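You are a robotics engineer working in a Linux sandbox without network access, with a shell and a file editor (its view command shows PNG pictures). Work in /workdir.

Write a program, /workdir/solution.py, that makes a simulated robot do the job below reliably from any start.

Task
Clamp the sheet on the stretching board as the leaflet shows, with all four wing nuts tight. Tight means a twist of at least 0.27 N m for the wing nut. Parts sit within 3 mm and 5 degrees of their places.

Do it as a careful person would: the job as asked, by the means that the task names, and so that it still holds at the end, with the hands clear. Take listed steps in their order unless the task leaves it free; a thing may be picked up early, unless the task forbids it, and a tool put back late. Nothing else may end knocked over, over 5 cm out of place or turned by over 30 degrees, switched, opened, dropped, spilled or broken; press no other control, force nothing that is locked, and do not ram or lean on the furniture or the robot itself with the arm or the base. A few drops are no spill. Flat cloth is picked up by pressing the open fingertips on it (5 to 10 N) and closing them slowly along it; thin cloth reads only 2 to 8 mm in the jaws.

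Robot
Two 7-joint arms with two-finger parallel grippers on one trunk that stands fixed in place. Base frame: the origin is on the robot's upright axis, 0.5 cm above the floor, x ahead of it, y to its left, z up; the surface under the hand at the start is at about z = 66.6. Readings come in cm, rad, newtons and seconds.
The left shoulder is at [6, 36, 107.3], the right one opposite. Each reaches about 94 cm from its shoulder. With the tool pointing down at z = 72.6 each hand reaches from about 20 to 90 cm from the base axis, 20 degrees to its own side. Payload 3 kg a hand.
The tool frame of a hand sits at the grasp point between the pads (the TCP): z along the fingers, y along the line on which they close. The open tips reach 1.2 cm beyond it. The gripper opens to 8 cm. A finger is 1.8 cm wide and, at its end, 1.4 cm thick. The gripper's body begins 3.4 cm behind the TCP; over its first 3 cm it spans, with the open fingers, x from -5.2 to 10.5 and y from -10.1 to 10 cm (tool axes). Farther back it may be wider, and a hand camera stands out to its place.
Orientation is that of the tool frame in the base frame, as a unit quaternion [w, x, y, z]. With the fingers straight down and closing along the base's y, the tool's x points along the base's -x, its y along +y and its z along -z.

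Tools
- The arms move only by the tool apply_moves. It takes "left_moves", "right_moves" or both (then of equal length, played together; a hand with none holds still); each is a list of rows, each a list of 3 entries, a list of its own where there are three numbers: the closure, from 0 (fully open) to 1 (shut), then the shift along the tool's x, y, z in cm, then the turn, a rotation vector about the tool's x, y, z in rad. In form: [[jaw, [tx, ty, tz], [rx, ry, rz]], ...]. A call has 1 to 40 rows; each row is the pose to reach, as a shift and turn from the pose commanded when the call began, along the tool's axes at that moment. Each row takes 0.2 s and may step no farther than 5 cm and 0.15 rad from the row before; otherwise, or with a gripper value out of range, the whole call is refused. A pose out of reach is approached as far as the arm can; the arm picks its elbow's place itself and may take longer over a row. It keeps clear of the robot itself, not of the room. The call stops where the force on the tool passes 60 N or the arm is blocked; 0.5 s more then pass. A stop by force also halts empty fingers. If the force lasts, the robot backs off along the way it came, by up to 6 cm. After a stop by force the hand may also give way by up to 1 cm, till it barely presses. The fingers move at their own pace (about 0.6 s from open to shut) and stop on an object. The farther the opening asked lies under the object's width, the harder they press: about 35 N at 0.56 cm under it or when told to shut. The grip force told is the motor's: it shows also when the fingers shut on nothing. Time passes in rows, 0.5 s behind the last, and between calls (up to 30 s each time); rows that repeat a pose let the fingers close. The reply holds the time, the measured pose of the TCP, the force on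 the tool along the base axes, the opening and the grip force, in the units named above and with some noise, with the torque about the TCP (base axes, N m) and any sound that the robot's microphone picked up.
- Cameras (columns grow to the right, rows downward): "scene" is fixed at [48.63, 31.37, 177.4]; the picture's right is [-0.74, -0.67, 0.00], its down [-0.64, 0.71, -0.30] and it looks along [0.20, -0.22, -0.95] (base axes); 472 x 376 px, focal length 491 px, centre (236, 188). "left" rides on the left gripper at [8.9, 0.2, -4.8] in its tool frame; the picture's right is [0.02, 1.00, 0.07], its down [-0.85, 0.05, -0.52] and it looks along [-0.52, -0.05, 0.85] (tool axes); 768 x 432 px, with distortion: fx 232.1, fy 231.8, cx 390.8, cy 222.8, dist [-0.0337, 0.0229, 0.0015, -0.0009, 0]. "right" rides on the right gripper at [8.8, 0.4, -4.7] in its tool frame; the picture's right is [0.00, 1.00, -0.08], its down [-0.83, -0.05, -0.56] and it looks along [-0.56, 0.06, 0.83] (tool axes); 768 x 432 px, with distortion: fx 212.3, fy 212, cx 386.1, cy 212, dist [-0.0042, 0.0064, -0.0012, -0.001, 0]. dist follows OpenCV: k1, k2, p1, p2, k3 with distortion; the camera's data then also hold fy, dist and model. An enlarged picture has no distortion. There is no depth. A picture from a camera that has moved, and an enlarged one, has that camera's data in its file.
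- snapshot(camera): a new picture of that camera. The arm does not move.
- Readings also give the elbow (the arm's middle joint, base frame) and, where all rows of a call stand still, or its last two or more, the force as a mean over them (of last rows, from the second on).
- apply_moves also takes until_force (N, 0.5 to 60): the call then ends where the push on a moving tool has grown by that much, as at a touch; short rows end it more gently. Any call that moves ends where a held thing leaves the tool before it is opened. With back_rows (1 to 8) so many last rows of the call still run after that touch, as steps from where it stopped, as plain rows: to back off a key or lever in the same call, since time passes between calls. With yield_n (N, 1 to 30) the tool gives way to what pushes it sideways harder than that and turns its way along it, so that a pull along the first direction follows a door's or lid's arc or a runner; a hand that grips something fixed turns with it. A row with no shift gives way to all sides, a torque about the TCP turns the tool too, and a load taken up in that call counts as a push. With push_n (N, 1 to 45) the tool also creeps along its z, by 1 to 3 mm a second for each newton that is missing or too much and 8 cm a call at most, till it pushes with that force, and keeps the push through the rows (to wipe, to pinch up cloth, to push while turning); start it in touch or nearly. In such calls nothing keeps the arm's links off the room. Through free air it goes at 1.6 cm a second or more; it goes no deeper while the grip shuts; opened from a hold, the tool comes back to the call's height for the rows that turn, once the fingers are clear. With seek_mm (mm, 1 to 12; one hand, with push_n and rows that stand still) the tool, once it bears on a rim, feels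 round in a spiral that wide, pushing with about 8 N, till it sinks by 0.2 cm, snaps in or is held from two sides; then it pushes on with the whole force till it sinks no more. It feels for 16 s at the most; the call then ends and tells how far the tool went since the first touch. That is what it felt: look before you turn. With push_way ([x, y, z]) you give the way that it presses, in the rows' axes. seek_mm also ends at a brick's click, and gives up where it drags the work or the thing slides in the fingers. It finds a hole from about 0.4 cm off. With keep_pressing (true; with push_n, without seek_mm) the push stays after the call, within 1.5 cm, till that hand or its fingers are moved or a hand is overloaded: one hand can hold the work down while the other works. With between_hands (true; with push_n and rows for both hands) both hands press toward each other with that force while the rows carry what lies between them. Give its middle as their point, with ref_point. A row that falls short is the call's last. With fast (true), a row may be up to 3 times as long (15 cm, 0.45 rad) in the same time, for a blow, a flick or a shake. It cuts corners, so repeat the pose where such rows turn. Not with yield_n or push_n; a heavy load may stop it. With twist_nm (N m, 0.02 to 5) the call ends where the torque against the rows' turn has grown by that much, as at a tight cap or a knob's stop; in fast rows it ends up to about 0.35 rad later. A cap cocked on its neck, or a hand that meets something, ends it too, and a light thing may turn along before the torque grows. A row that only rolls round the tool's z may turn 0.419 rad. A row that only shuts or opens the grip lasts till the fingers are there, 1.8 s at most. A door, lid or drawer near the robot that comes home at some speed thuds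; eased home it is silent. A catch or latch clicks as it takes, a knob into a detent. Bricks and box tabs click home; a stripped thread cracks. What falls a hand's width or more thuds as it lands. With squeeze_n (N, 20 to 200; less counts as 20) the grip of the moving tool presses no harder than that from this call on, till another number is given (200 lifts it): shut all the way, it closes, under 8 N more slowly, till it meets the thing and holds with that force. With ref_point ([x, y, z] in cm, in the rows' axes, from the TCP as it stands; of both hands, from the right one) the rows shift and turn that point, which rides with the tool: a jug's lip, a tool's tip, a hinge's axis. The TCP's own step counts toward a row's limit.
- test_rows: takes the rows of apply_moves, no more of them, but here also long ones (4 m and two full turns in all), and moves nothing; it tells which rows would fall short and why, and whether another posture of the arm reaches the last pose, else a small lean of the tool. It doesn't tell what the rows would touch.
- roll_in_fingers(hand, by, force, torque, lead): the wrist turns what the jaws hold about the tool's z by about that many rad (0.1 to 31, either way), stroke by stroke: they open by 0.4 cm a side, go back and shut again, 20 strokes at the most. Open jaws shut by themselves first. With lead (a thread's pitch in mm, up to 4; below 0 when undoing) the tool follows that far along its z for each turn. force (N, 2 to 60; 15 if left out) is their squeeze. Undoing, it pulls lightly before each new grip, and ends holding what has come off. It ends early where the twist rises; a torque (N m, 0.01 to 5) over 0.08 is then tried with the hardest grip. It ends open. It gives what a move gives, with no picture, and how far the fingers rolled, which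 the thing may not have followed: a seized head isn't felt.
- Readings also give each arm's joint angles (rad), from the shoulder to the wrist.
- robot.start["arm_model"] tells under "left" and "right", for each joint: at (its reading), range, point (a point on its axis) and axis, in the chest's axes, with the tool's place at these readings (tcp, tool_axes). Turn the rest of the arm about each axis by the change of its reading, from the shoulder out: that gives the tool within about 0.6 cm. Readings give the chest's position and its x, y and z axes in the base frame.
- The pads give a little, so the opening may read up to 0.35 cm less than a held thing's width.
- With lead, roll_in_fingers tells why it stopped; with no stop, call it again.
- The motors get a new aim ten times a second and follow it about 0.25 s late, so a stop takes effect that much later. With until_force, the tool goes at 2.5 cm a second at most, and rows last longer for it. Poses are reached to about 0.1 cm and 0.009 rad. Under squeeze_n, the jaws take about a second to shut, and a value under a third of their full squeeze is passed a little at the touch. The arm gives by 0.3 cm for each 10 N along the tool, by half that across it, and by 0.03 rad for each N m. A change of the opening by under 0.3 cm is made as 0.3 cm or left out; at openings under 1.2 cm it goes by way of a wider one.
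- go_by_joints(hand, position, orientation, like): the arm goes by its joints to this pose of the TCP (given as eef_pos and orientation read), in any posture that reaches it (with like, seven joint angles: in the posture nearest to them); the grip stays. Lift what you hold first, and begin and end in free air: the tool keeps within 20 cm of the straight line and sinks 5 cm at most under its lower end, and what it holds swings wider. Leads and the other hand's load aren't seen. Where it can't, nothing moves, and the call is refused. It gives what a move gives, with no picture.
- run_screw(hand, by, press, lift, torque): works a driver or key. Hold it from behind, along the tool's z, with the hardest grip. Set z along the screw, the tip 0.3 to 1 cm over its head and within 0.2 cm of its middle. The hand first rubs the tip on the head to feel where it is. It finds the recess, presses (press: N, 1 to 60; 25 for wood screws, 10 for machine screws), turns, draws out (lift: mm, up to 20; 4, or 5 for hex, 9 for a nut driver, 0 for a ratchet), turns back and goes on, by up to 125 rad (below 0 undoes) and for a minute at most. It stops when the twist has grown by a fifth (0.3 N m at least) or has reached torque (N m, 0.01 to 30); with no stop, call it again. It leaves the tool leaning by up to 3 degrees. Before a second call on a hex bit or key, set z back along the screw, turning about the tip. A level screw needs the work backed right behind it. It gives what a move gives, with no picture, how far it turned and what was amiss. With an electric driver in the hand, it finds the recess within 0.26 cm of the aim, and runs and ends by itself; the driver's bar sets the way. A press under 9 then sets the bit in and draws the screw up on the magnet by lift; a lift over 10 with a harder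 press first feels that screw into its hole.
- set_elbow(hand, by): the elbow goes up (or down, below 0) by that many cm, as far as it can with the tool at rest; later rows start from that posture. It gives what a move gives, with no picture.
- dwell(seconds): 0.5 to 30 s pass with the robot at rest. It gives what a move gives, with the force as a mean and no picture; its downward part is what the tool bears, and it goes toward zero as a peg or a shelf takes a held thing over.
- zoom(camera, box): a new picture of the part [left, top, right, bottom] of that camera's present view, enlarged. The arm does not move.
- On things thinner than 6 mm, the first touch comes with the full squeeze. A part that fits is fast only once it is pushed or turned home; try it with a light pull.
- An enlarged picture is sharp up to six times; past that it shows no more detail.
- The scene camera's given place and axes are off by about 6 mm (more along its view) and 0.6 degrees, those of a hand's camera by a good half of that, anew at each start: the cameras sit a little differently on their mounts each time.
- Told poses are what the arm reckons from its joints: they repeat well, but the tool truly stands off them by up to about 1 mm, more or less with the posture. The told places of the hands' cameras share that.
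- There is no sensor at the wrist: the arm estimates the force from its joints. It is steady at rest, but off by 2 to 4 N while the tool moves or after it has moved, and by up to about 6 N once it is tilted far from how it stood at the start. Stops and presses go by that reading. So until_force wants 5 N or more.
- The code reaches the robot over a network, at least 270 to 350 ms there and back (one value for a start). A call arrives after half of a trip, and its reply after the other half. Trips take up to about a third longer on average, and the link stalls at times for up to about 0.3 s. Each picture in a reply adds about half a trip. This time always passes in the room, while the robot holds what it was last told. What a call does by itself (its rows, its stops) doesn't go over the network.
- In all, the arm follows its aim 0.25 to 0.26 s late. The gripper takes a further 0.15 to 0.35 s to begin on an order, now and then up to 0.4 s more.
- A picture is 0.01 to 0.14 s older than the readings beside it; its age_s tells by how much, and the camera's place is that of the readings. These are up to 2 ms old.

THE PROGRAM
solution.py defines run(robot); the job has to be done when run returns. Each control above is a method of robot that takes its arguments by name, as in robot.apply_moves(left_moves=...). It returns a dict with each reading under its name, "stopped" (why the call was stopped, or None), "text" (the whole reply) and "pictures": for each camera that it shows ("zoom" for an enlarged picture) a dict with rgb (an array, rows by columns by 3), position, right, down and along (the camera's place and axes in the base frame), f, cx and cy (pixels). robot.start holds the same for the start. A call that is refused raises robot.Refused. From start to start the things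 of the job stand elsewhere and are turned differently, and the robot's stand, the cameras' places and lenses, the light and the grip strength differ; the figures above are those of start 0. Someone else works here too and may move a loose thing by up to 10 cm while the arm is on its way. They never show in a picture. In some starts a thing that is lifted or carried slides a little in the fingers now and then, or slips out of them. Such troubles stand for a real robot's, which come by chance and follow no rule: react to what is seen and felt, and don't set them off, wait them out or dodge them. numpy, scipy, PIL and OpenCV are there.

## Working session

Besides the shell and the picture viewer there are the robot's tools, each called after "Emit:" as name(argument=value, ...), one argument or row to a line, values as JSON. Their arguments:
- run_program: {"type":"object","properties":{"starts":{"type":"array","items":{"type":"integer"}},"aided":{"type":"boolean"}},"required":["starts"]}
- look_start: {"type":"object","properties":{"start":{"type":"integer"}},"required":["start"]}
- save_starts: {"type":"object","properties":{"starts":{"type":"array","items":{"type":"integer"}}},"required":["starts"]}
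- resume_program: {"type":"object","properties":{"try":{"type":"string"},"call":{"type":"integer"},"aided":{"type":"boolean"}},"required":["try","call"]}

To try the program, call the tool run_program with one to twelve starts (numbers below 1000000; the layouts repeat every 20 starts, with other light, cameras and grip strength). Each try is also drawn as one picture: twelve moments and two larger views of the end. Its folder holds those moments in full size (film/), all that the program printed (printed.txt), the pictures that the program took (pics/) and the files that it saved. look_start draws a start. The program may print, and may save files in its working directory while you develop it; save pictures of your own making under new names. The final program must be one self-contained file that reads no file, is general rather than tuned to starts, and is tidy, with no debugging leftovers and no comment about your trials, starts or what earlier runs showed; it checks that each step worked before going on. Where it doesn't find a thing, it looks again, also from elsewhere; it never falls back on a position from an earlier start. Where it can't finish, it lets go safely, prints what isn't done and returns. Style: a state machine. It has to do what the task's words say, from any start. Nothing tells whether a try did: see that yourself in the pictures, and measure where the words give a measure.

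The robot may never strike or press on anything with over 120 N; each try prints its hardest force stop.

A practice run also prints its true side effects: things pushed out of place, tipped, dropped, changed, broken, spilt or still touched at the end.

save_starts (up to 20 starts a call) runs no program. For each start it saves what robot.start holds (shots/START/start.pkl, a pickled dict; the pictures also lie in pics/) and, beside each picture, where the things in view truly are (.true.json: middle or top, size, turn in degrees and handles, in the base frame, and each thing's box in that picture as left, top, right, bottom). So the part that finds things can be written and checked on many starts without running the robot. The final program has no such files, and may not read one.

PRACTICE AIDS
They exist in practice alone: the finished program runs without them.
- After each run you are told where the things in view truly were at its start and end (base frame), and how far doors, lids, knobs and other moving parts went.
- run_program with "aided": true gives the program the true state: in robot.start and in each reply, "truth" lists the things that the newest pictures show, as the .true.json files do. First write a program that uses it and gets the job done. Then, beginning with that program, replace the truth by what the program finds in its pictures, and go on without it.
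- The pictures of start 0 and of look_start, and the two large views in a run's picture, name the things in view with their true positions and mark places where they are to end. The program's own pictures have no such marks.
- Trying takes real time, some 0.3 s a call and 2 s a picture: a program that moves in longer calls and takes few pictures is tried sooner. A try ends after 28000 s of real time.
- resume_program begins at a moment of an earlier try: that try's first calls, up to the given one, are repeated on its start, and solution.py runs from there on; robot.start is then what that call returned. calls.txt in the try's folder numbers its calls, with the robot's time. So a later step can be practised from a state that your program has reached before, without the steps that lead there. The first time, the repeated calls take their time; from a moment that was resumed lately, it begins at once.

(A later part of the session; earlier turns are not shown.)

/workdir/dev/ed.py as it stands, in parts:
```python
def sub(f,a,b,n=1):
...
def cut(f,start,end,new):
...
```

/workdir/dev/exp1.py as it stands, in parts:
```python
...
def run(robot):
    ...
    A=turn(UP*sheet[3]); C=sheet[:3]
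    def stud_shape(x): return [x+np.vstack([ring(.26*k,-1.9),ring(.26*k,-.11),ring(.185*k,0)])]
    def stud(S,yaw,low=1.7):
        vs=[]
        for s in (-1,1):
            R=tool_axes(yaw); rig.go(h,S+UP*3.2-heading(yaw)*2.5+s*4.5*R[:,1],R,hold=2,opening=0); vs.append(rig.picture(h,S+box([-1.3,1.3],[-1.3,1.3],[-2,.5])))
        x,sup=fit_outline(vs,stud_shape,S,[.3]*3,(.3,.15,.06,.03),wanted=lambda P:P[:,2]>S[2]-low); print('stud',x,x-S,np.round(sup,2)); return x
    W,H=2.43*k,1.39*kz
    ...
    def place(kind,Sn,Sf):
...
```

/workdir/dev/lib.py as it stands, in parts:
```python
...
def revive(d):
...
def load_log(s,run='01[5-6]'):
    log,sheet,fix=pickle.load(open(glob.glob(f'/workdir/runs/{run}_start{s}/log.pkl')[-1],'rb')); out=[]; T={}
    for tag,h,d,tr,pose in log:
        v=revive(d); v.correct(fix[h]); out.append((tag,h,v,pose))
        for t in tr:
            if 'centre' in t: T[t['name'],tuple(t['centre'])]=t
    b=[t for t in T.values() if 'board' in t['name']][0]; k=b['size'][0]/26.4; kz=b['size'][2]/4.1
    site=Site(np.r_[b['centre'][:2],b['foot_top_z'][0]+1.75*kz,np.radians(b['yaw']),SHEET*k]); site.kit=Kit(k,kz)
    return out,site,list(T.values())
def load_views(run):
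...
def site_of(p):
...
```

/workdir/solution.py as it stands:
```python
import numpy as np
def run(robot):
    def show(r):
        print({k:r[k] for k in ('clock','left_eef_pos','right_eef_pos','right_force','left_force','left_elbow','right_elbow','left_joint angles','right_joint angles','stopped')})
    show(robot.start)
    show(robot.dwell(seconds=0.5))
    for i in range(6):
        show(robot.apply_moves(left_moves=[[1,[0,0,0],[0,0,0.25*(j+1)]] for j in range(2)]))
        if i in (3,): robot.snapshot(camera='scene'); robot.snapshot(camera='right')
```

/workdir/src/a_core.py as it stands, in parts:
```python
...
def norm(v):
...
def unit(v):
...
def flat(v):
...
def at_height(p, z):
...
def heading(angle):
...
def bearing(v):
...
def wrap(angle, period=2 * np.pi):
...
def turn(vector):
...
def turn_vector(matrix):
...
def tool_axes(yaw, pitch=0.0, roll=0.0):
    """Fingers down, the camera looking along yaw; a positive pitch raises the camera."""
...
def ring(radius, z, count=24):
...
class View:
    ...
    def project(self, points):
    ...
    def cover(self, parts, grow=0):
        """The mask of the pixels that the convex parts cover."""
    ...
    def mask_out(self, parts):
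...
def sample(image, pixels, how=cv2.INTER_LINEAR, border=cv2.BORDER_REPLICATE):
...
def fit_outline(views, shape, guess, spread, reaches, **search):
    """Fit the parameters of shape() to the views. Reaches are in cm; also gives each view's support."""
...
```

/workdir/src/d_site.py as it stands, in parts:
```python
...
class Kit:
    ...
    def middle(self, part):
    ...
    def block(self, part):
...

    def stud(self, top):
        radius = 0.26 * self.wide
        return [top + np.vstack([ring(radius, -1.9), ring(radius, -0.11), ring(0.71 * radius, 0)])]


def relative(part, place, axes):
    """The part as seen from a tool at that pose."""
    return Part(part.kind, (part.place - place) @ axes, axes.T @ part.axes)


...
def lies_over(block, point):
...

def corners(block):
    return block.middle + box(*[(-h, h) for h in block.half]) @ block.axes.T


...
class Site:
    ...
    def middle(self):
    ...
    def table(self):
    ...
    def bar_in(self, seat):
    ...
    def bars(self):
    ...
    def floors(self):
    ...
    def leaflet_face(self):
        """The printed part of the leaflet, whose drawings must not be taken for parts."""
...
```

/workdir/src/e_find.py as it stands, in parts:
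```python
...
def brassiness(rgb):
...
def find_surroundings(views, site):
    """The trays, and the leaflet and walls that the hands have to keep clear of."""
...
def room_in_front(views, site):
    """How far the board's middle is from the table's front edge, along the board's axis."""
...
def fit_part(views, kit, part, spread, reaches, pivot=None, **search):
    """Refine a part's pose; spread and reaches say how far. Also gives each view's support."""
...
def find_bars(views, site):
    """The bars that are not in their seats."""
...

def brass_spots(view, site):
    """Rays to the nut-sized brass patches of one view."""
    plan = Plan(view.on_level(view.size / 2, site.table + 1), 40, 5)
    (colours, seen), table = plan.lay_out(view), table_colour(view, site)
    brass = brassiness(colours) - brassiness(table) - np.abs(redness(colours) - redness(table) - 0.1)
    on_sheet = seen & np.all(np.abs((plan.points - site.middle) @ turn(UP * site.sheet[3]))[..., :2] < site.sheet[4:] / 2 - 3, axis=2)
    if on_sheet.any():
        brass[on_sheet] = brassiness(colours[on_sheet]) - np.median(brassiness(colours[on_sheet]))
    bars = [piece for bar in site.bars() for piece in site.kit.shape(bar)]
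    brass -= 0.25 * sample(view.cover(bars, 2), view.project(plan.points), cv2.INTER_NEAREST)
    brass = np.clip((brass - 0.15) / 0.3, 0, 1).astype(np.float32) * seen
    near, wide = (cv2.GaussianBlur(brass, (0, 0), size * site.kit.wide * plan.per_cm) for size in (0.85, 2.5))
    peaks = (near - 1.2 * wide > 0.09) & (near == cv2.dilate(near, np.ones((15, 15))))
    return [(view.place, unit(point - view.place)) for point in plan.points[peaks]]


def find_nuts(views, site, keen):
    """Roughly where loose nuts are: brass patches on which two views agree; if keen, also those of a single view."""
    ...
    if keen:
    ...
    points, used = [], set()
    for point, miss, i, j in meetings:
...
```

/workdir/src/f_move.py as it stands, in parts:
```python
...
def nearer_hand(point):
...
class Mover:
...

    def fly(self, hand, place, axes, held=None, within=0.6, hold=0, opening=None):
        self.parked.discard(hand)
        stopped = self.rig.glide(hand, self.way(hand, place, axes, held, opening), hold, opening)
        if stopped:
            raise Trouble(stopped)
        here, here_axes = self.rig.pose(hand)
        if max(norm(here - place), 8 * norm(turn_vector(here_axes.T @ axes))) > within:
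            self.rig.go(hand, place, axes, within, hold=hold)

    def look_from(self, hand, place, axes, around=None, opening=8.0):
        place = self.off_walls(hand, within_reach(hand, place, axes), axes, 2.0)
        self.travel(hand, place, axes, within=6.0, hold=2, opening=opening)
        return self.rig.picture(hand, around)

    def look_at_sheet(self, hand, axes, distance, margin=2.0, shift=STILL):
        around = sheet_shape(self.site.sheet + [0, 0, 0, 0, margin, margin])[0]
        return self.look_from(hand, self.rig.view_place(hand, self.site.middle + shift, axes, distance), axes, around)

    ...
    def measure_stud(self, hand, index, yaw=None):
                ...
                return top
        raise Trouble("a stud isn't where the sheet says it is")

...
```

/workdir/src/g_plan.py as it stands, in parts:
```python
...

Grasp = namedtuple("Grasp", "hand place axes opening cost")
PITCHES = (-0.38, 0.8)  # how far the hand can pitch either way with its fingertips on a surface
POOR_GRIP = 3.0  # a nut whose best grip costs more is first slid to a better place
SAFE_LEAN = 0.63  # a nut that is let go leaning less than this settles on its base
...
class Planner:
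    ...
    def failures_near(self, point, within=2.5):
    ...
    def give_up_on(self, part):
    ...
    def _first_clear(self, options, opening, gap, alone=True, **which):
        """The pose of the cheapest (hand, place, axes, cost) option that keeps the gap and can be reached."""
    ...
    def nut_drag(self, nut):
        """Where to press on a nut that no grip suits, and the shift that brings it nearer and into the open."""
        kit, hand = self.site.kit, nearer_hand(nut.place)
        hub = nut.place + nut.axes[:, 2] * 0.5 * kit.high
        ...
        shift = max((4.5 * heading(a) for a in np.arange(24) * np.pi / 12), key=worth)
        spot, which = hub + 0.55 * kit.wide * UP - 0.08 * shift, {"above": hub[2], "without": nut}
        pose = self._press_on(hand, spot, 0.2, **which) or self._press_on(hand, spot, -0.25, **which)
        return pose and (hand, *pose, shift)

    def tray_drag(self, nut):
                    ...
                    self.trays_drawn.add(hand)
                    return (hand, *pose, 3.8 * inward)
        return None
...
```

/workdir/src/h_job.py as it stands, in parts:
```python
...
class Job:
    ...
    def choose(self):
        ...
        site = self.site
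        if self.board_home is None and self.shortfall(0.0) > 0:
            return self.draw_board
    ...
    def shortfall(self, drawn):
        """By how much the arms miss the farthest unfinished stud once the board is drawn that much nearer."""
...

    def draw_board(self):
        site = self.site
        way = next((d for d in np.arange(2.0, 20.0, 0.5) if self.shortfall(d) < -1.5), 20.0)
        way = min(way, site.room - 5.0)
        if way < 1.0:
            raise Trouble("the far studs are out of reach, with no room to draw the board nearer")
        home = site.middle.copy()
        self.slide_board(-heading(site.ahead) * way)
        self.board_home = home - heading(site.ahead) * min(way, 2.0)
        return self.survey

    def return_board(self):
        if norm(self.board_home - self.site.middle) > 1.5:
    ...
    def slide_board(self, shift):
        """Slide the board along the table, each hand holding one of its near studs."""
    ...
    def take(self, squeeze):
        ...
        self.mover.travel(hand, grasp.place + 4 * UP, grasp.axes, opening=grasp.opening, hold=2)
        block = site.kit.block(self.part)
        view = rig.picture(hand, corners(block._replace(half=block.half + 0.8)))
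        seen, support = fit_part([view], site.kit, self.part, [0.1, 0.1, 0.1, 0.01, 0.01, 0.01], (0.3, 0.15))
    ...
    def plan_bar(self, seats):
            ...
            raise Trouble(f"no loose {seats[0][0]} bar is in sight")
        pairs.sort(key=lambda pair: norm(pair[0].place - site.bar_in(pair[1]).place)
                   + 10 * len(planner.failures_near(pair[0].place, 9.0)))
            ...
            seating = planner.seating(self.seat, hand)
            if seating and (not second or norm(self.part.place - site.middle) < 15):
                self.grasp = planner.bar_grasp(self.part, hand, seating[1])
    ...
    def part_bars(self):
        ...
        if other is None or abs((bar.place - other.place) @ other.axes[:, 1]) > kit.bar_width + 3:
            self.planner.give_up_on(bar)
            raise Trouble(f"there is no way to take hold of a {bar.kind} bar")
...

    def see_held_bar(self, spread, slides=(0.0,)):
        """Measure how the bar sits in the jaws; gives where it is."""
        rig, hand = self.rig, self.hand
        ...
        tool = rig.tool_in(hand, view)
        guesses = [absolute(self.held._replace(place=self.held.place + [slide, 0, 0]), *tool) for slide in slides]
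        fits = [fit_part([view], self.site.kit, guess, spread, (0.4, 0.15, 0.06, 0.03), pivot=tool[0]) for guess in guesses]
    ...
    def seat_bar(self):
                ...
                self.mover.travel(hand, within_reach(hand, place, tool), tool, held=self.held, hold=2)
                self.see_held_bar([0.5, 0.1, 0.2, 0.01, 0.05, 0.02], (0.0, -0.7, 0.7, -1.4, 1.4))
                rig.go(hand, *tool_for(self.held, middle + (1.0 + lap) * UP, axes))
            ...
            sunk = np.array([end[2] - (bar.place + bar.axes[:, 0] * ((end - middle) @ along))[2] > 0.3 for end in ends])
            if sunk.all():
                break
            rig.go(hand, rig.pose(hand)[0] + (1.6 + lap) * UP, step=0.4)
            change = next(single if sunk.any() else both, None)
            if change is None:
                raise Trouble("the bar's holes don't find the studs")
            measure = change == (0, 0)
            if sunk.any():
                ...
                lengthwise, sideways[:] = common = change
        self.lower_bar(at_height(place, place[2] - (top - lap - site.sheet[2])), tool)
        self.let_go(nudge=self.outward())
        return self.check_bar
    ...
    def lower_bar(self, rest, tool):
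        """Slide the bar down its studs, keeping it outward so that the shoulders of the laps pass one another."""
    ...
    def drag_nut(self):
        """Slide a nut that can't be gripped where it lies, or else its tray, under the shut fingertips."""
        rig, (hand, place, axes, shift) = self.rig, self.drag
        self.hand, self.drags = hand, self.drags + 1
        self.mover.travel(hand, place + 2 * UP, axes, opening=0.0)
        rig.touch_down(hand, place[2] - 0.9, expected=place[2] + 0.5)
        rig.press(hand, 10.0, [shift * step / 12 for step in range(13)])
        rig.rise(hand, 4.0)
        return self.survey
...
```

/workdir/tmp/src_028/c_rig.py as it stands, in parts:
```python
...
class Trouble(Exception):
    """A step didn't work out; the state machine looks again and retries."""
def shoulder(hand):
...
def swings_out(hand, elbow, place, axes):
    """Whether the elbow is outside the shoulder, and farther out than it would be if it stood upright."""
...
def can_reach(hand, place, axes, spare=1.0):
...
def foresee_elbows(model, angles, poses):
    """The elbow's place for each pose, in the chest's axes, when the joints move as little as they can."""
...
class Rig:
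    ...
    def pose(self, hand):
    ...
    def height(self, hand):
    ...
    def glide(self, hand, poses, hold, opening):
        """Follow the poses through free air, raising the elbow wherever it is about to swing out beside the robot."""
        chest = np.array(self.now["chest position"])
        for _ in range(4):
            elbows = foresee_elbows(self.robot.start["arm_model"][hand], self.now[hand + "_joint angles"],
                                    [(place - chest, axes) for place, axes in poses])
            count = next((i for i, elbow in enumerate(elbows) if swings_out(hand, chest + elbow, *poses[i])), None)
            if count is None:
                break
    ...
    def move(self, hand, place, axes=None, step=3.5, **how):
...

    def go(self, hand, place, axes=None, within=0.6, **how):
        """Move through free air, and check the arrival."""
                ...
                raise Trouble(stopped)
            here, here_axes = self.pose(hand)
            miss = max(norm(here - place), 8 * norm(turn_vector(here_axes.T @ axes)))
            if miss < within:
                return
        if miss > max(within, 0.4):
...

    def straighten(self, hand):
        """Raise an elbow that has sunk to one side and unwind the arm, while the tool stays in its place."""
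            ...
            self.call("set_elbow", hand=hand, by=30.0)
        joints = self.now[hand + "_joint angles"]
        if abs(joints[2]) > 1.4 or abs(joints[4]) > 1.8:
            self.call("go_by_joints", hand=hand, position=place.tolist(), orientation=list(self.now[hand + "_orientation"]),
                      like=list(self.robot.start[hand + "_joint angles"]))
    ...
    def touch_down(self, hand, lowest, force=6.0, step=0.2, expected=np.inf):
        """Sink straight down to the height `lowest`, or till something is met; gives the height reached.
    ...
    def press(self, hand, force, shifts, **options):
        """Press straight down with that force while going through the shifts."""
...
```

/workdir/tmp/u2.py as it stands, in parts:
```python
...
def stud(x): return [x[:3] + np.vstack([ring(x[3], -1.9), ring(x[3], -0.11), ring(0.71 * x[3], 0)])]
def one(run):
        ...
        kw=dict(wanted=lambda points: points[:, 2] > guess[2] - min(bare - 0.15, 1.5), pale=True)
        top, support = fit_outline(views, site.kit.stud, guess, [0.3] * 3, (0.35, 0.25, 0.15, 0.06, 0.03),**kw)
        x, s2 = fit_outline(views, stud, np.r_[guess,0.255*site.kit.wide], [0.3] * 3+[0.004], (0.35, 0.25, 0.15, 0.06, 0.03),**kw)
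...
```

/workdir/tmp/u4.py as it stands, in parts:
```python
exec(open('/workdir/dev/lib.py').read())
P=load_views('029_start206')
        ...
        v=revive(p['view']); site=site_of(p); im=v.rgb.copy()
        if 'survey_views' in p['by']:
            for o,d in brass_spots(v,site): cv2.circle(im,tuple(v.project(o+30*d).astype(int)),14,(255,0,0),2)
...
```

```bash
cd /workdir && cp -r src tmp/src_029 && cat dev/ed.py && cat > tmp/e1.py <<'E'
exec(open('/workdir/dev/ed.py').read())
# arm unwinding
sub('c_rig','''        for _ in range(4):
            elbows = foresee_elbows(self.robot.start["arm_model"][hand], self.now[hand + "_joint angles"],
                                    [(place - chest, axes) for place, axes in poses])
            count = next((i for i, elbow in enumerate(elbows) if swings_out(hand, chest + elbow, *poses[i])), None)
''','''        for least in (0, 2, 3, 3, 3):
            elbows = foresee_elbows(self.robot.start["arm_model"][hand], self.now[hand + "_joint angles"],
                                    [(place - chest, axes) for place, axes in poses])
            count = next((i for i, elbow in enumerate(elbows) if i >= least and swings_out(hand, chest + elbow, *poses[i])), None)
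''')
sub('c_rig','''            here, here_axes = self.pose(hand)
            miss = max(norm(here - place), 8 * norm(turn_vector(here_axes.T @ axes)))
            if miss < within:
''','''            miss = self.miss(hand, place, axes)
            if miss < within:
''')
sub('c_rig','''    def go(self, hand, place,''','''    def miss(self, hand, place, axes):
        """How far the hand is from that pose, in cm."""
        here, here_axes = self.pose(hand)
        return max(norm(here - place), 8 * norm(turn_vector(here_axes.T @ axes)))

    def go(self, hand, place,''')
sub('c_rig','''        joints = self.now[hand + "_joint angles"]
        if abs(joints[2]) > 1.4 or abs(joints[4]) > 1.8:
''','''        if self.is_wound_up(hand):
''')
sub('c_rig','''    def straighten(self, hand):''','''    def is_wound_up(self, hand):
        joints = self.now[hand + "_joint angles"]
        return abs(joints[2]) > 1.4 or abs(joints[4]) > 1.8

    def straighten(self, hand):''')
cut('f_move','    def fly(self','    def look_from(','''    def fly(self, hand, place, axes, held=None, within=0.6, hold=0, opening=None):
        """Go to that pose by a clear way; an arm that sticks at the end of a joint is unwound well above the table."""
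        rig = self.rig
        self.parked.discard(hand)
        for _ in range(2):
            stopped = rig.glide(hand, self.way(hand, place, axes, held, opening), hold, opening)
            if stopped:
                raise Trouble(stopped)
            if rig.miss(hand, place, axes) <= within:
                return
            if not rig.is_wound_up(hand):
                break
            rig.move(hand, at_height(rig.pose(hand)[0], max(rig.height(hand), self.site.table + 17)))
            rig.straighten(hand)
        rig.go(hand, place, axes, within, hold=hold)

''')
# stud radius
sub('d_site','''    def stud(self, top):
        radius = 0.26 * self.wide
        return [top + np.vstack([ring(radius, -1.9), ring(radius, -0.11), ring(0.71 * radius, 0)])]

''','')
sub('d_site','''def relative(part,''','''def stud_shape(x):
    """The upper part of a stud; x holds the place of its top, then its radius."""
    return [x[:3] + np.vstack([ring(x[3], -1.9), ring(x[3], -0.11), ring(0.71 * x[3], 0)])]


def relative(part,''')
cut('f_move','            top, support = fit_outline(views, site.kit.stud','        raise Trouble("a stud','''            x, support = fit_outline(views, stud_shape, [*guess, 0.255 * site.kit.wide], [0.3, 0.3, 0.3, 0.004],
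                                     (0.35, 0.25, 0.15, 0.06, 0.03), pale=True,
                                     wanted=lambda points: points[:, 2] > guess[2] - min(bare - 0.15, 1.5))
            if min(support) > 0.5 and norm(x[:3] - guess) < 0.7:
                return x[:3]
''')
# brass on the sheet and in the trays
cut('e_find','    on_sheet = seen & np.all','    brass = np.clip((brass - 0.15)','''    bars = [corners(grown(site.kit.block(bar), 0.3)) for bar in site.bars()]
    on_bar = sample(view.cover(bars), view.project(plan.points), cv2.INTER_NEAREST) > 0
    for floor, border in zip(site.floors(), (3.8 * site.kit.wide, 0.6, 0.6)):  # the sheet and the trays are judged apart
        inside = seen & ~on_bar & np.all(np.abs((plan.points - floor.middle) @ floor.axes)[..., :2] < floor.half[:2] - border, axis=2)
        if inside.any():
            brass[inside] = brassiness(colours[inside]) - np.median(brassiness(colours[inside]))
    brass -= 0.25 * on_bar
''')
sub('d_site','''def corners(block):''','''def grown(block, by):
    return block._replace(half=block.half + by)


def corners(block):''')
E
python3 tmp/e1.py; grep -n "^SHEET" src/*.py; grep -n "kit.stud\b" -r src dev
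```

```text
def sub(f,a,b,n=1):
    p='/workdir/'+(f if '/' in f else 'src/'+f.removesuffix('.py')+'.py'); s=open(p).read()
    assert s.count(a)==n,(f,s.count(a),a[:60]); open(p,'w').write(s.replace(a,b))
def cut(f,start,end,new):
    p='/workdir/'+(f if '/' in f else 'src/'+f.removesuffix('.py')+'.py'); s=open(p).read()
    assert s.count(start)==1,(f,s.count(start),start); i=s.index(start); j=s.index(end,i+len(start)) if end else len(s)
    open(p,'w').write(s[:i]+new+s[j:])
src/b_sheet.py:5:SHEET = np.array([22.05, 15.45])  # at scale 1, as are the other sizes of the kit
```

```bash
cd /workdir && cat > tmp/u5.py <<'E'
exec(open('/workdir/dev/lib.py').read())
from multiprocessing import Pool
cv2.setNumThreads(1)
new=brass_spots
s=open('/workdir/tmp/src_029/e_find.py').read(); exec(s[s.index('def brass_spots'):s.index('def find_nuts')]); old=brass_spots
def one(run):
    global brass_spots
    P=load_views(run); Q=[p for p in P if 'survey_views' in p['by']]; res=np.zeros((2,2),int); notes=[]
    for k in range(0,min(len(Q)-7,8*7),8):
        G=Q[k:k+8]; site=site_of(G[-1]); views=[revive(p['view']) for p in G]
        T={}
        for p in G:
            for t in p['truth'] or []:
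                if t['name'].endswith('nut'): T[tuple(np.round(np.array(t['centre'])/2))]=np.array(t['centre'])
        T=list(T.values())
        site.capped={i for i in range(4) if any(norm(flat(t-site.stud(i)))<1.2 for t in T)}
        T=[t for t in T if all(norm(flat(t-site.stud(i)))>1.2 for i in range(4))]
        site.trays,site.screens=find_surroundings(views,site); site.room=room_in_front(views,site)
        for v in views: v.mask_out(site.leaflet_face())
        site.loose=find_bars(views,site)
        for j,brass_spots in enumerate((old,new)):
            N=[n.place for n in find_nuts(views,site,False)]
            miss=[t for t in T if not any(norm(flat(t-n))<2.5 for n in N)]; false=[n for n in N if not any(norm(flat(t-n))<2.5 for t in T)]
            res[j]+=len(miss),len(false)
            if j and (miss or false): notes.append((G[-1]['call'],'miss',np.round(miss).tolist(),'false',np.round(false).tolist()))
    return run,res.tolist(),notes
runs=sorted(r.split('/')[-1] for r in glob.glob('/workdir/runs/'+sys.argv[1]))
for r in Pool(2).map(one,runs): print(*r)
E
sed -i 's/(3.8 \* site.kit.wide, 0.6, 0.6)/(3.8 * site.kit.wide, 0.9, 0.9)/' src/e_find.py; time python3 tmp/u5.py '02[789]_*' | cut -c1-300
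```

```text
027_start161 [[0, 0], [0, 0]] []
027_start163 [[0, 0], [0, 0]] []
027_start165 [[0, 7], [0, 10]] [(50, 'miss', [], 'false', [[83.0, 31.0, 80.0], [86.0, 29.0, 80.0], [98.0, 19.0, 80.0], [90.0, 26.0, 80.0], [73.0, 40.0, 79.0]]), (82, 'miss', [], 'false', [[78.0, 47.0, 79.0]]), (427, 'miss', [], 'false', [[75.0, 14.0, 81.0], [69.0, 24.0, 81.0], [78.0, 16.0, 81.0], [5
027_start168 [[0, 0], [0, 0]] []
027_start170 [[1, 4], [0, 4]] [(50, 'miss', [], 'false', [[85.0, -48.0, 74.0]]), (186, 'miss', [], 'false', [[85.0, -48.0, 74.0]]), (371, 'miss', [], 'false', [[85.0, -48.0, 74.0]]), (526, 'miss', [], 'false', [[85.0, -48.0, 74.0]])]
027_start172 [[0, 0], [0, 0]] []
027_start178 [[0, 3], [0, 3]] [(50, 'miss', [], 'false', [[28.0, -19.0, 78.0]]), (358, 'miss', [], 'false', [[26.0, -17.0, 78.0], [46.0, -71.0, 81.0]])]
027_start180 [[0, 11], [0, 11]] [(50, 'miss', [], 'false', [[74.0, -63.0, 67.0]]), (82, 'miss', [], 'false', [[74.0, -62.0, 67.0]]), (500, 'miss', [], 'false', [[71.0, 13.0, 68.0], [74.0, -63.0, 67.0]]), (527, 'miss', [], 'false', [[85.0, 10.0, 68.0], [70.0, 13.0, 68.0], [74.0, -63.0, 67.0]]), (571,
027_start182 [[0, 0], [0, 0]] []
027_start184 [[0, 0], [0, 0]] []
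027_start186 [[0, 0], [0, 0]] []
027_start191 [[0, 0], [0, 0]] []
028_start185 [[0, 0], [0, 4]] [(50, 'miss', [], 'false', [[81.0, 32.0, 79.0], [89.0, 25.0, 79.0], [94.0, 20.0, 81.0], [85.0, 31.0, 79.0]])]
028_start187 [[0, 0], [0, 0]] []
028_start189 [[0, 0], [0, 0]] []
028_start192 [[0, 2], [0, 2]] [(90, 'miss', [], 'false', [[33.0, -58.0, 83.0]]), (386, 'miss', [], 'false', [[33.0, -58.0, 83.0]])]
028_start193 [[0, 0], [0, 0]] []
028_start194 [[0, 0], [0, 0]] []
028_start195 [[0, 0], [0, 0]] []
028_start196 [[0, 2], [0, 2]] [(50, 'miss', [], 'false', [[66.0, -58.0, 64.0]]), (340, 'miss', [], 'false', [[66.0, -58.0, 64.0]])]
028_start197 [[0, 0], [0, 0]] []
028_start199 [[0, 0], [0, 0]] []
028_start200 [[0, 4], [0, 4]] [(54, 'miss', [], 'false', [[74.0, -63.0, 67.0]]), (86, 'miss', [], 'false', [[74.0, -63.0, 67.0]]), (404, 'miss', [], 'false', [[74.0, -63.0, 67.0]]), (525, 'miss', [], 'false', [[74.0, -63.0, 67.0]])]
028_start202 [[0, 3], [0, 3]] [(54, 'miss', [], 'false', [[55.0, 30.0, 80.0], [39.0, 21.0, 83.0], [35.0, 14.0, 82.0]])]
029_start146 [[0, 14], [0, 12]] [(50, 'miss', [], 'false', [[75.0, 25.0, 75.0]]), (85, 'miss', [], 'false', [[75.0, 26.0, 74.0], [82.0, -13.0, 75.0]]), (206, 'miss', [], 'false', [[82.0, -12.0, 73.0], [80.0, -20.0, 74.0]]), (239, 'miss', [], 'false', [[42.0, 5.0, 73.0], [79.0, -20.0, 75.0], [74.0, 2
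029_start185 [[0, 0], [0, 4]] [(50, 'miss', [], 'false', [[81.0, 32.0, 79.0], [84.0, 29.0, 79.0], [90.0, 25.0, 79.0], [99.0, 19.0, 79.0]])]
029_start197 [[0, 0], [0, 0]] []
029_start201 [[0, 0], [0, 0]] []
029_start203 [[0, 5], [0, 5]] [(50, 'miss', [], 'false', [[17.0, -31.0, 67.0], [20.0, 2.0, 67.0]]), (114, 'miss', [], 'false', [[30.0, 33.0, 67.0], [19.0, 2.0, 68.0], [20.0, -28.0, 70.0]])]
029_start205 [[0, 2], [0, 5]] [(50, 'miss', [], 'false', [[82.0, 32.0, 79.0], [94.0, 21.0, 79.0]]), (166, 'miss', [], 'false', [[49.0, 7.0, 84.0]]), (370, 'miss', [], 'false', [[77.0, 17.0, 81.0], [69.0, 24.0, 81.0]])]
029_start206 [[3, 0], [0, 0]] []
029_start210 [[0, 2], [0, 2]] [(50, 'miss', [], 'false', [[84.0, -48.0, 75.0]]), (459, 'miss', [], 'false', [[83.0, -47.0, 77.0]])]
real	2m14.564s
user	4m16.380s
sys	0m0.843s
```

```bash
cd /workdir && cat > tmp/u6.py <<'E'
exec(open('/workdir/dev/lib.py').read())
from multiprocessing import Pool
cv2.setNumThreads(1)
def true_bar(p,kit):
    T=[t for t in p['truth'] if t['name'].endswith('bar')]
    if not T: return None
    pl,ax=p['pose']
    def d(t):
        l=(pl-np.array(t['centre']))@turn(UP*np.radians(t['yaw'])); return abs(l[1])+max(abs(l[0])-10,0)+0.1*abs(l[2])
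    t=min(T,key=d)
    if d(t)>1.0 or t['tilt']>3 or abs(wrap(np.radians(t['yaw'])-bearing(ax[:,0]),np.pi))>0.1: return None
    yaw=bearing(-ax[:,0]); yaw+=wrap(np.radians(t['yaw'])-yaw,np.pi)
    return Part(t['name'].split()[0],np.array(t['centre'])-UP*kit.bar_height/2,turn(UP*yaw))
def one(run):
    P=load_views(run); rng=np.random.default_rng(1); A=[];B=[]; last=None
    for p in P:
        if p['by'][-1]=='take' and p['by'][-2]!='plan_nut':
            kit=site_of(p).kit; t=true_bar(p,kit); v=revive(p['view'])
            if t is None: continue
            for dz in (0,0.55,-0.55):
                g=t._replace(place=t.place+np.r_[rng.normal(0,0.1+0.2*abs(dz),2),dz])
                fits=[fit_part([v],kit,g._replace(place=g.place+UP*u),[0.2,0.2,0.2,0.01,0.01,0.01],(0.5,0.3,0.15,0.08)) for u in (0,0.5,-0.5)]
                b,s=max(fits,key=lambda f:f[1][0])
                A.append([dz,s[0],*((b.place-t.place)@t.axes)])
        if p['by'][-1]=='see_held_bar' and last=='take':
            kit=site_of(p).kit; t=true_bar(p,kit); v=revive(p['view']); pl,ax=p['pose']
            if t is not None:
              t=t._replace(axes=turn(UP*bearing(-ax[:,0]))); t=t._replace(place=t.place-t.axes[:,1]*((t.place-pl)@t.axes[:,1]))
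              for dz in (0,0.55,-0.55):
                g=t._replace(place=t.place+UP*dz)
                row=[dz]
                for sl in ([(s,0) for s in (0,-.7,.7,-1.4,1.4)],[(s,u) for u in (0,.5,-.5) for s in (0,-.7,.7,-1.4,1.4)]):
                    fits=[fit_part([v],kit,g._replace(place=g.place+g.axes@[s,0,u]),[0.5, 0.1, 0.2, 0.01, 0.05, 0.02],(0.4, 0.15, 0.06, 0.03),pivot=pl) for s,u in sl]
                    b,s=max(fits,key=lambda f:f[1][0]-0.03*norm(f[0].place-g.place))
                    row+=[s[0],*((b.place-t.place)@t.axes)[[0,2]]]
                B.append(row)
        last=p['by'][-1]
    return A,B
runs=sorted(r.split('/')[-1] for r in glob.glob('/workdir/runs/'+sys.argv[1]))
R=Pool(2).map(one,runs); A=np.array([a for r in R for a in r[0]]); B=np.array([a for r in R for a in r[1]])
for M in A,B:
    for dz in (0,.55,-.55):
        m=M[M[:,0]==dz][:,1:]; print(dz,len(m)); print(np.percentile(m,[0,5,50,95,100],axis=0).T.round(2).tolist())
E
time python3 tmp/u6.py '02[89]_*'
```

```text
0 99
[[0.98, 0.98, 1.0, 1.0, 1.0], [-0.86, -0.13, -0.02, 0.25, 0.32], [-0.08, -0.06, 0.02, 0.08, 0.13], [-0.23, -0.1, 0.07, 0.29, 0.32]]
0.55 99
[[0.96, 0.98, 1.0, 1.0, 1.0], [-0.81, -0.12, -0.02, 0.17, 0.28], [-0.08, -0.06, 0.01, 0.08, 0.13], [-0.22, -0.1, 0.08, 0.33, 0.44]]
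-0.55 99
[[0.69, 0.97, 1.0, 1.0, 1.0], [-0.63, -0.2, -0.02, 0.33, 0.64], [-0.08, -0.06, 0.02, 0.08, 0.24], [-1.35, -0.12, 0.06, 0.29, 0.32]]
0 59
[[0.92, 0.92, 0.97, 1.0, 1.0], [-0.07, -0.05, 0.02, 0.12, 0.14], [-0.32, -0.28, -0.14, -0.02, 0.06], [0.92, 0.92, 0.97, 1.0, 1.0], [-0.07, -0.05, 0.02, 0.13, 0.19], [-0.32, -0.26, -0.13, -0.02, 0.04]]
0.55 59
[[0.59, 0.66, 0.95, 1.0, 1.0], [-1.23, -0.12, 0.03, 0.14, 0.19], [-0.26, -0.24, -0.1, 0.45, 0.8], [0.86, 0.92, 0.97, 1.0, 1.0], [-0.24, -0.07, 0.02, 0.13, 0.21], [-0.7, -0.26, -0.13, -0.0, 1.01]]
-0.55 59
[[0.65, 0.9, 0.96, 1.0, 1.0], [-0.15, -0.06, 0.02, 0.13, 0.32], [-0.57, -0.42, -0.16, -0.04, -0.03], [0.92, 0.93, 0.97, 1.0, 1.0], [-0.07, -0.05, 0.02, 0.13, 0.24], [-0.62, -0.34, -0.15, -0.03, 0.06]]
real	0m38.772s
user	1m10.823s
sys	0m0.253s
```

```bash
cd /workdir && cat > tmp/e2.py <<'E'
exec(open('/workdir/dev/ed.py').read())
# held bar: also tried higher and lower
sub('h_job','''    def see_held_bar(self, spread, slides=(0.0,)):
        """Measure how the bar sits in the jaws; gives where it is."""''','''    def see_held_bar(self, spread, slides=(STILL,)):
        """Measure how the bar sits in the jaws, where it may have slid in these ways; gives where it is."""''')
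sub('h_job','self.held.place + [slide, 0, 0]','self.held.place + slide')
sub('h_job','0.05, 0.02], (0.0, -0.7, 0.7, -1.4, 1.4))','0.05, 0.02], box([0, -0.7, 0.7, -1.4, 1.4], [0], [0, -0.5, 0.5]))')
sub('h_job','''            if sunk.all():
                break
            rig.go(hand, rig.pose(hand)[0] + (1.6 + lap) * UP, step=0.4)
''','''            if sunk.all():
                self.lower_bar(place - (top - lap - site.sheet[2]) * UP, tool)
                if rig.height(hand) < place[2] - 0.7 * kit.high:
                    break
                sunk[:] = False
            rig.go(hand, rig.pose(hand)[0] + (1.6 + lap) * UP, step=0.4)
''')
sub('h_job','''        self.lower_bar(at_height(place, place[2] - (top - lap - site.sheet[2])), tool)
''','')
sub('h_job','corners(block._replace(half=block.half + 0.8))','corners(grown(site.kit.block(self.part), 0.8))')
sub('h_job','''        block = site.kit.block(self.part)
''','')
# seats that no hand can serve
cut('h_job','        pairs.sort(key=lambda pair','            if seating and','''        seatings = {seat: {hand: planner.seating(seat, hand) for hand in HANDS} for seat in seats}
        able = {seat: sum(seating is not None for seating in seatings[seat].values()) for seat in seats}
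        if not any(able.values()):
            return self.draw_board
        pairs.sort(key=lambda pair: norm(pair[0].place - site.bar_in(pair[1]).place) + 15 * able[pair[1]]
                   + 10 * len(planner.failures_near(pair[0].place, 9.0)))
        for (self.part, self.seat), second in itertools.product(pairs, (False, True)):
            hand = OTHER[nearer_hand(self.part.place)] if second else nearer_hand(self.part.place)
            seating = seatings[self.seat][hand]
''')
cut('h_job','    def draw_board(self):','    def return_board(','''    def draw_board(self):
        """Draw the board nearer, till its far side is in reach and clear of the leaflet."""
        site = self.site
        way = min(next((d for d in np.arange(3.0, 20.0, 0.5) if self.shortfall(d) < -1.5), 20.0), site.room - 5.0)
        if way < 1.0:
            raise Trouble("the far studs are out of reach, with no room to draw the board nearer")
        if self.board_home is None:
            self.board_home = site.middle - heading(site.ahead) * min(way, 2.0)
        self.slide_board(-heading(site.ahead) * way)
        return self.survey

''')
sub('h_job','        if self.board_home is None and self.shortfall(0.0) > 0:','        if self.shortfall(0.0) > 0 and site.room > 6.0:')
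# sweeping a nut in a tray
sub('g_plan','''Grasp = namedtuple("Grasp", "hand place axes opening cost")
''','''Grasp = namedtuple("Grasp", "hand place axes opening cost")
Drag = namedtuple("Drag", "hand place axes shift pressing")
''')
sub('g_plan','''        """Where to press on a nut that no grip suits, and the shift that brings it nearer and into the open."""
''','''        """How to slide a nut that no grip suits nearer and into the open, by pressing on it.

        A tray tends to come along under the press, so there the fingertips sweep the nut from behind if they can.
        """
''')
sub('g_plan','''        spot, which = hub + 0.55''','''        if any(lies_over(tray, hub) for tray in self.site.floors()[1:]):
            behind = at_height(kit.middle(nut) - unit(shift) * (kit.span / 2 + 1.2), self.site.table + kit.tray[2] + 0.25 + TIP)
            options = [(hand, behind, tool_axes(bearing(way)), way @ (shoulder(hand) - behind)) for way in (shift, -shift)]
            pose = self._first_clear([o for o in options if can_reach(*o[:3], 0.3)], 0.0, 0.1)
            if pose and len(self.failures_near(nut.place)) < 2:
                self.give_up_on(nut)
                return Drag(hand, *pose, 1.4 * shift, False)
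        spot, which = hub + 0.55''')
sub('g_plan','return pose and (hand, *pose, shift)','return pose and Drag(hand, *pose, shift, True)')
sub('g_plan','return (hand, *pose, 3.8 * inward)','return Drag(hand, *pose, 3.8 * inward, True)')
sub('h_job','rig, (hand, place, axes, shift) = self.rig, self.drag','rig, (hand, place, axes, shift, pressing) = self.rig, self.drag')
sub('h_job','''        rig.touch_down(hand, place[2] - 0.9, expected=place[2] + 0.5)
        rig.press(hand, 10.0, [shift * step / 12 for step in range(13)])
''','''        if pressing:
            rig.touch_down(hand, place[2] - 0.9, expected=place[2] + 0.5)
            rig.press(hand, 10.0, [shift * step / 12 for step in range(13)])
        else:
            rig.touch_down(hand, place[2], expected=place[2] + 0.1)
            rig.move(hand, rig.pose(hand)[0] + shift, step=0.4, until_force=12)
''')
E
python3 tmp/e2.py && sed -i 's/give_up_on/note_failure/' src/*.py && ./mk.sh dev/tail.py && python3 -c "import solution" && sed -n 1,20p mk.sh
```

```text
#!/bin/sh
# mk.sh [dev files...]: builds solution.py from the sources, plus any development add-ons
cd /workdir; cat src/[a-h]*.py "$@" > solution.py; python3 -c "import solution"
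```

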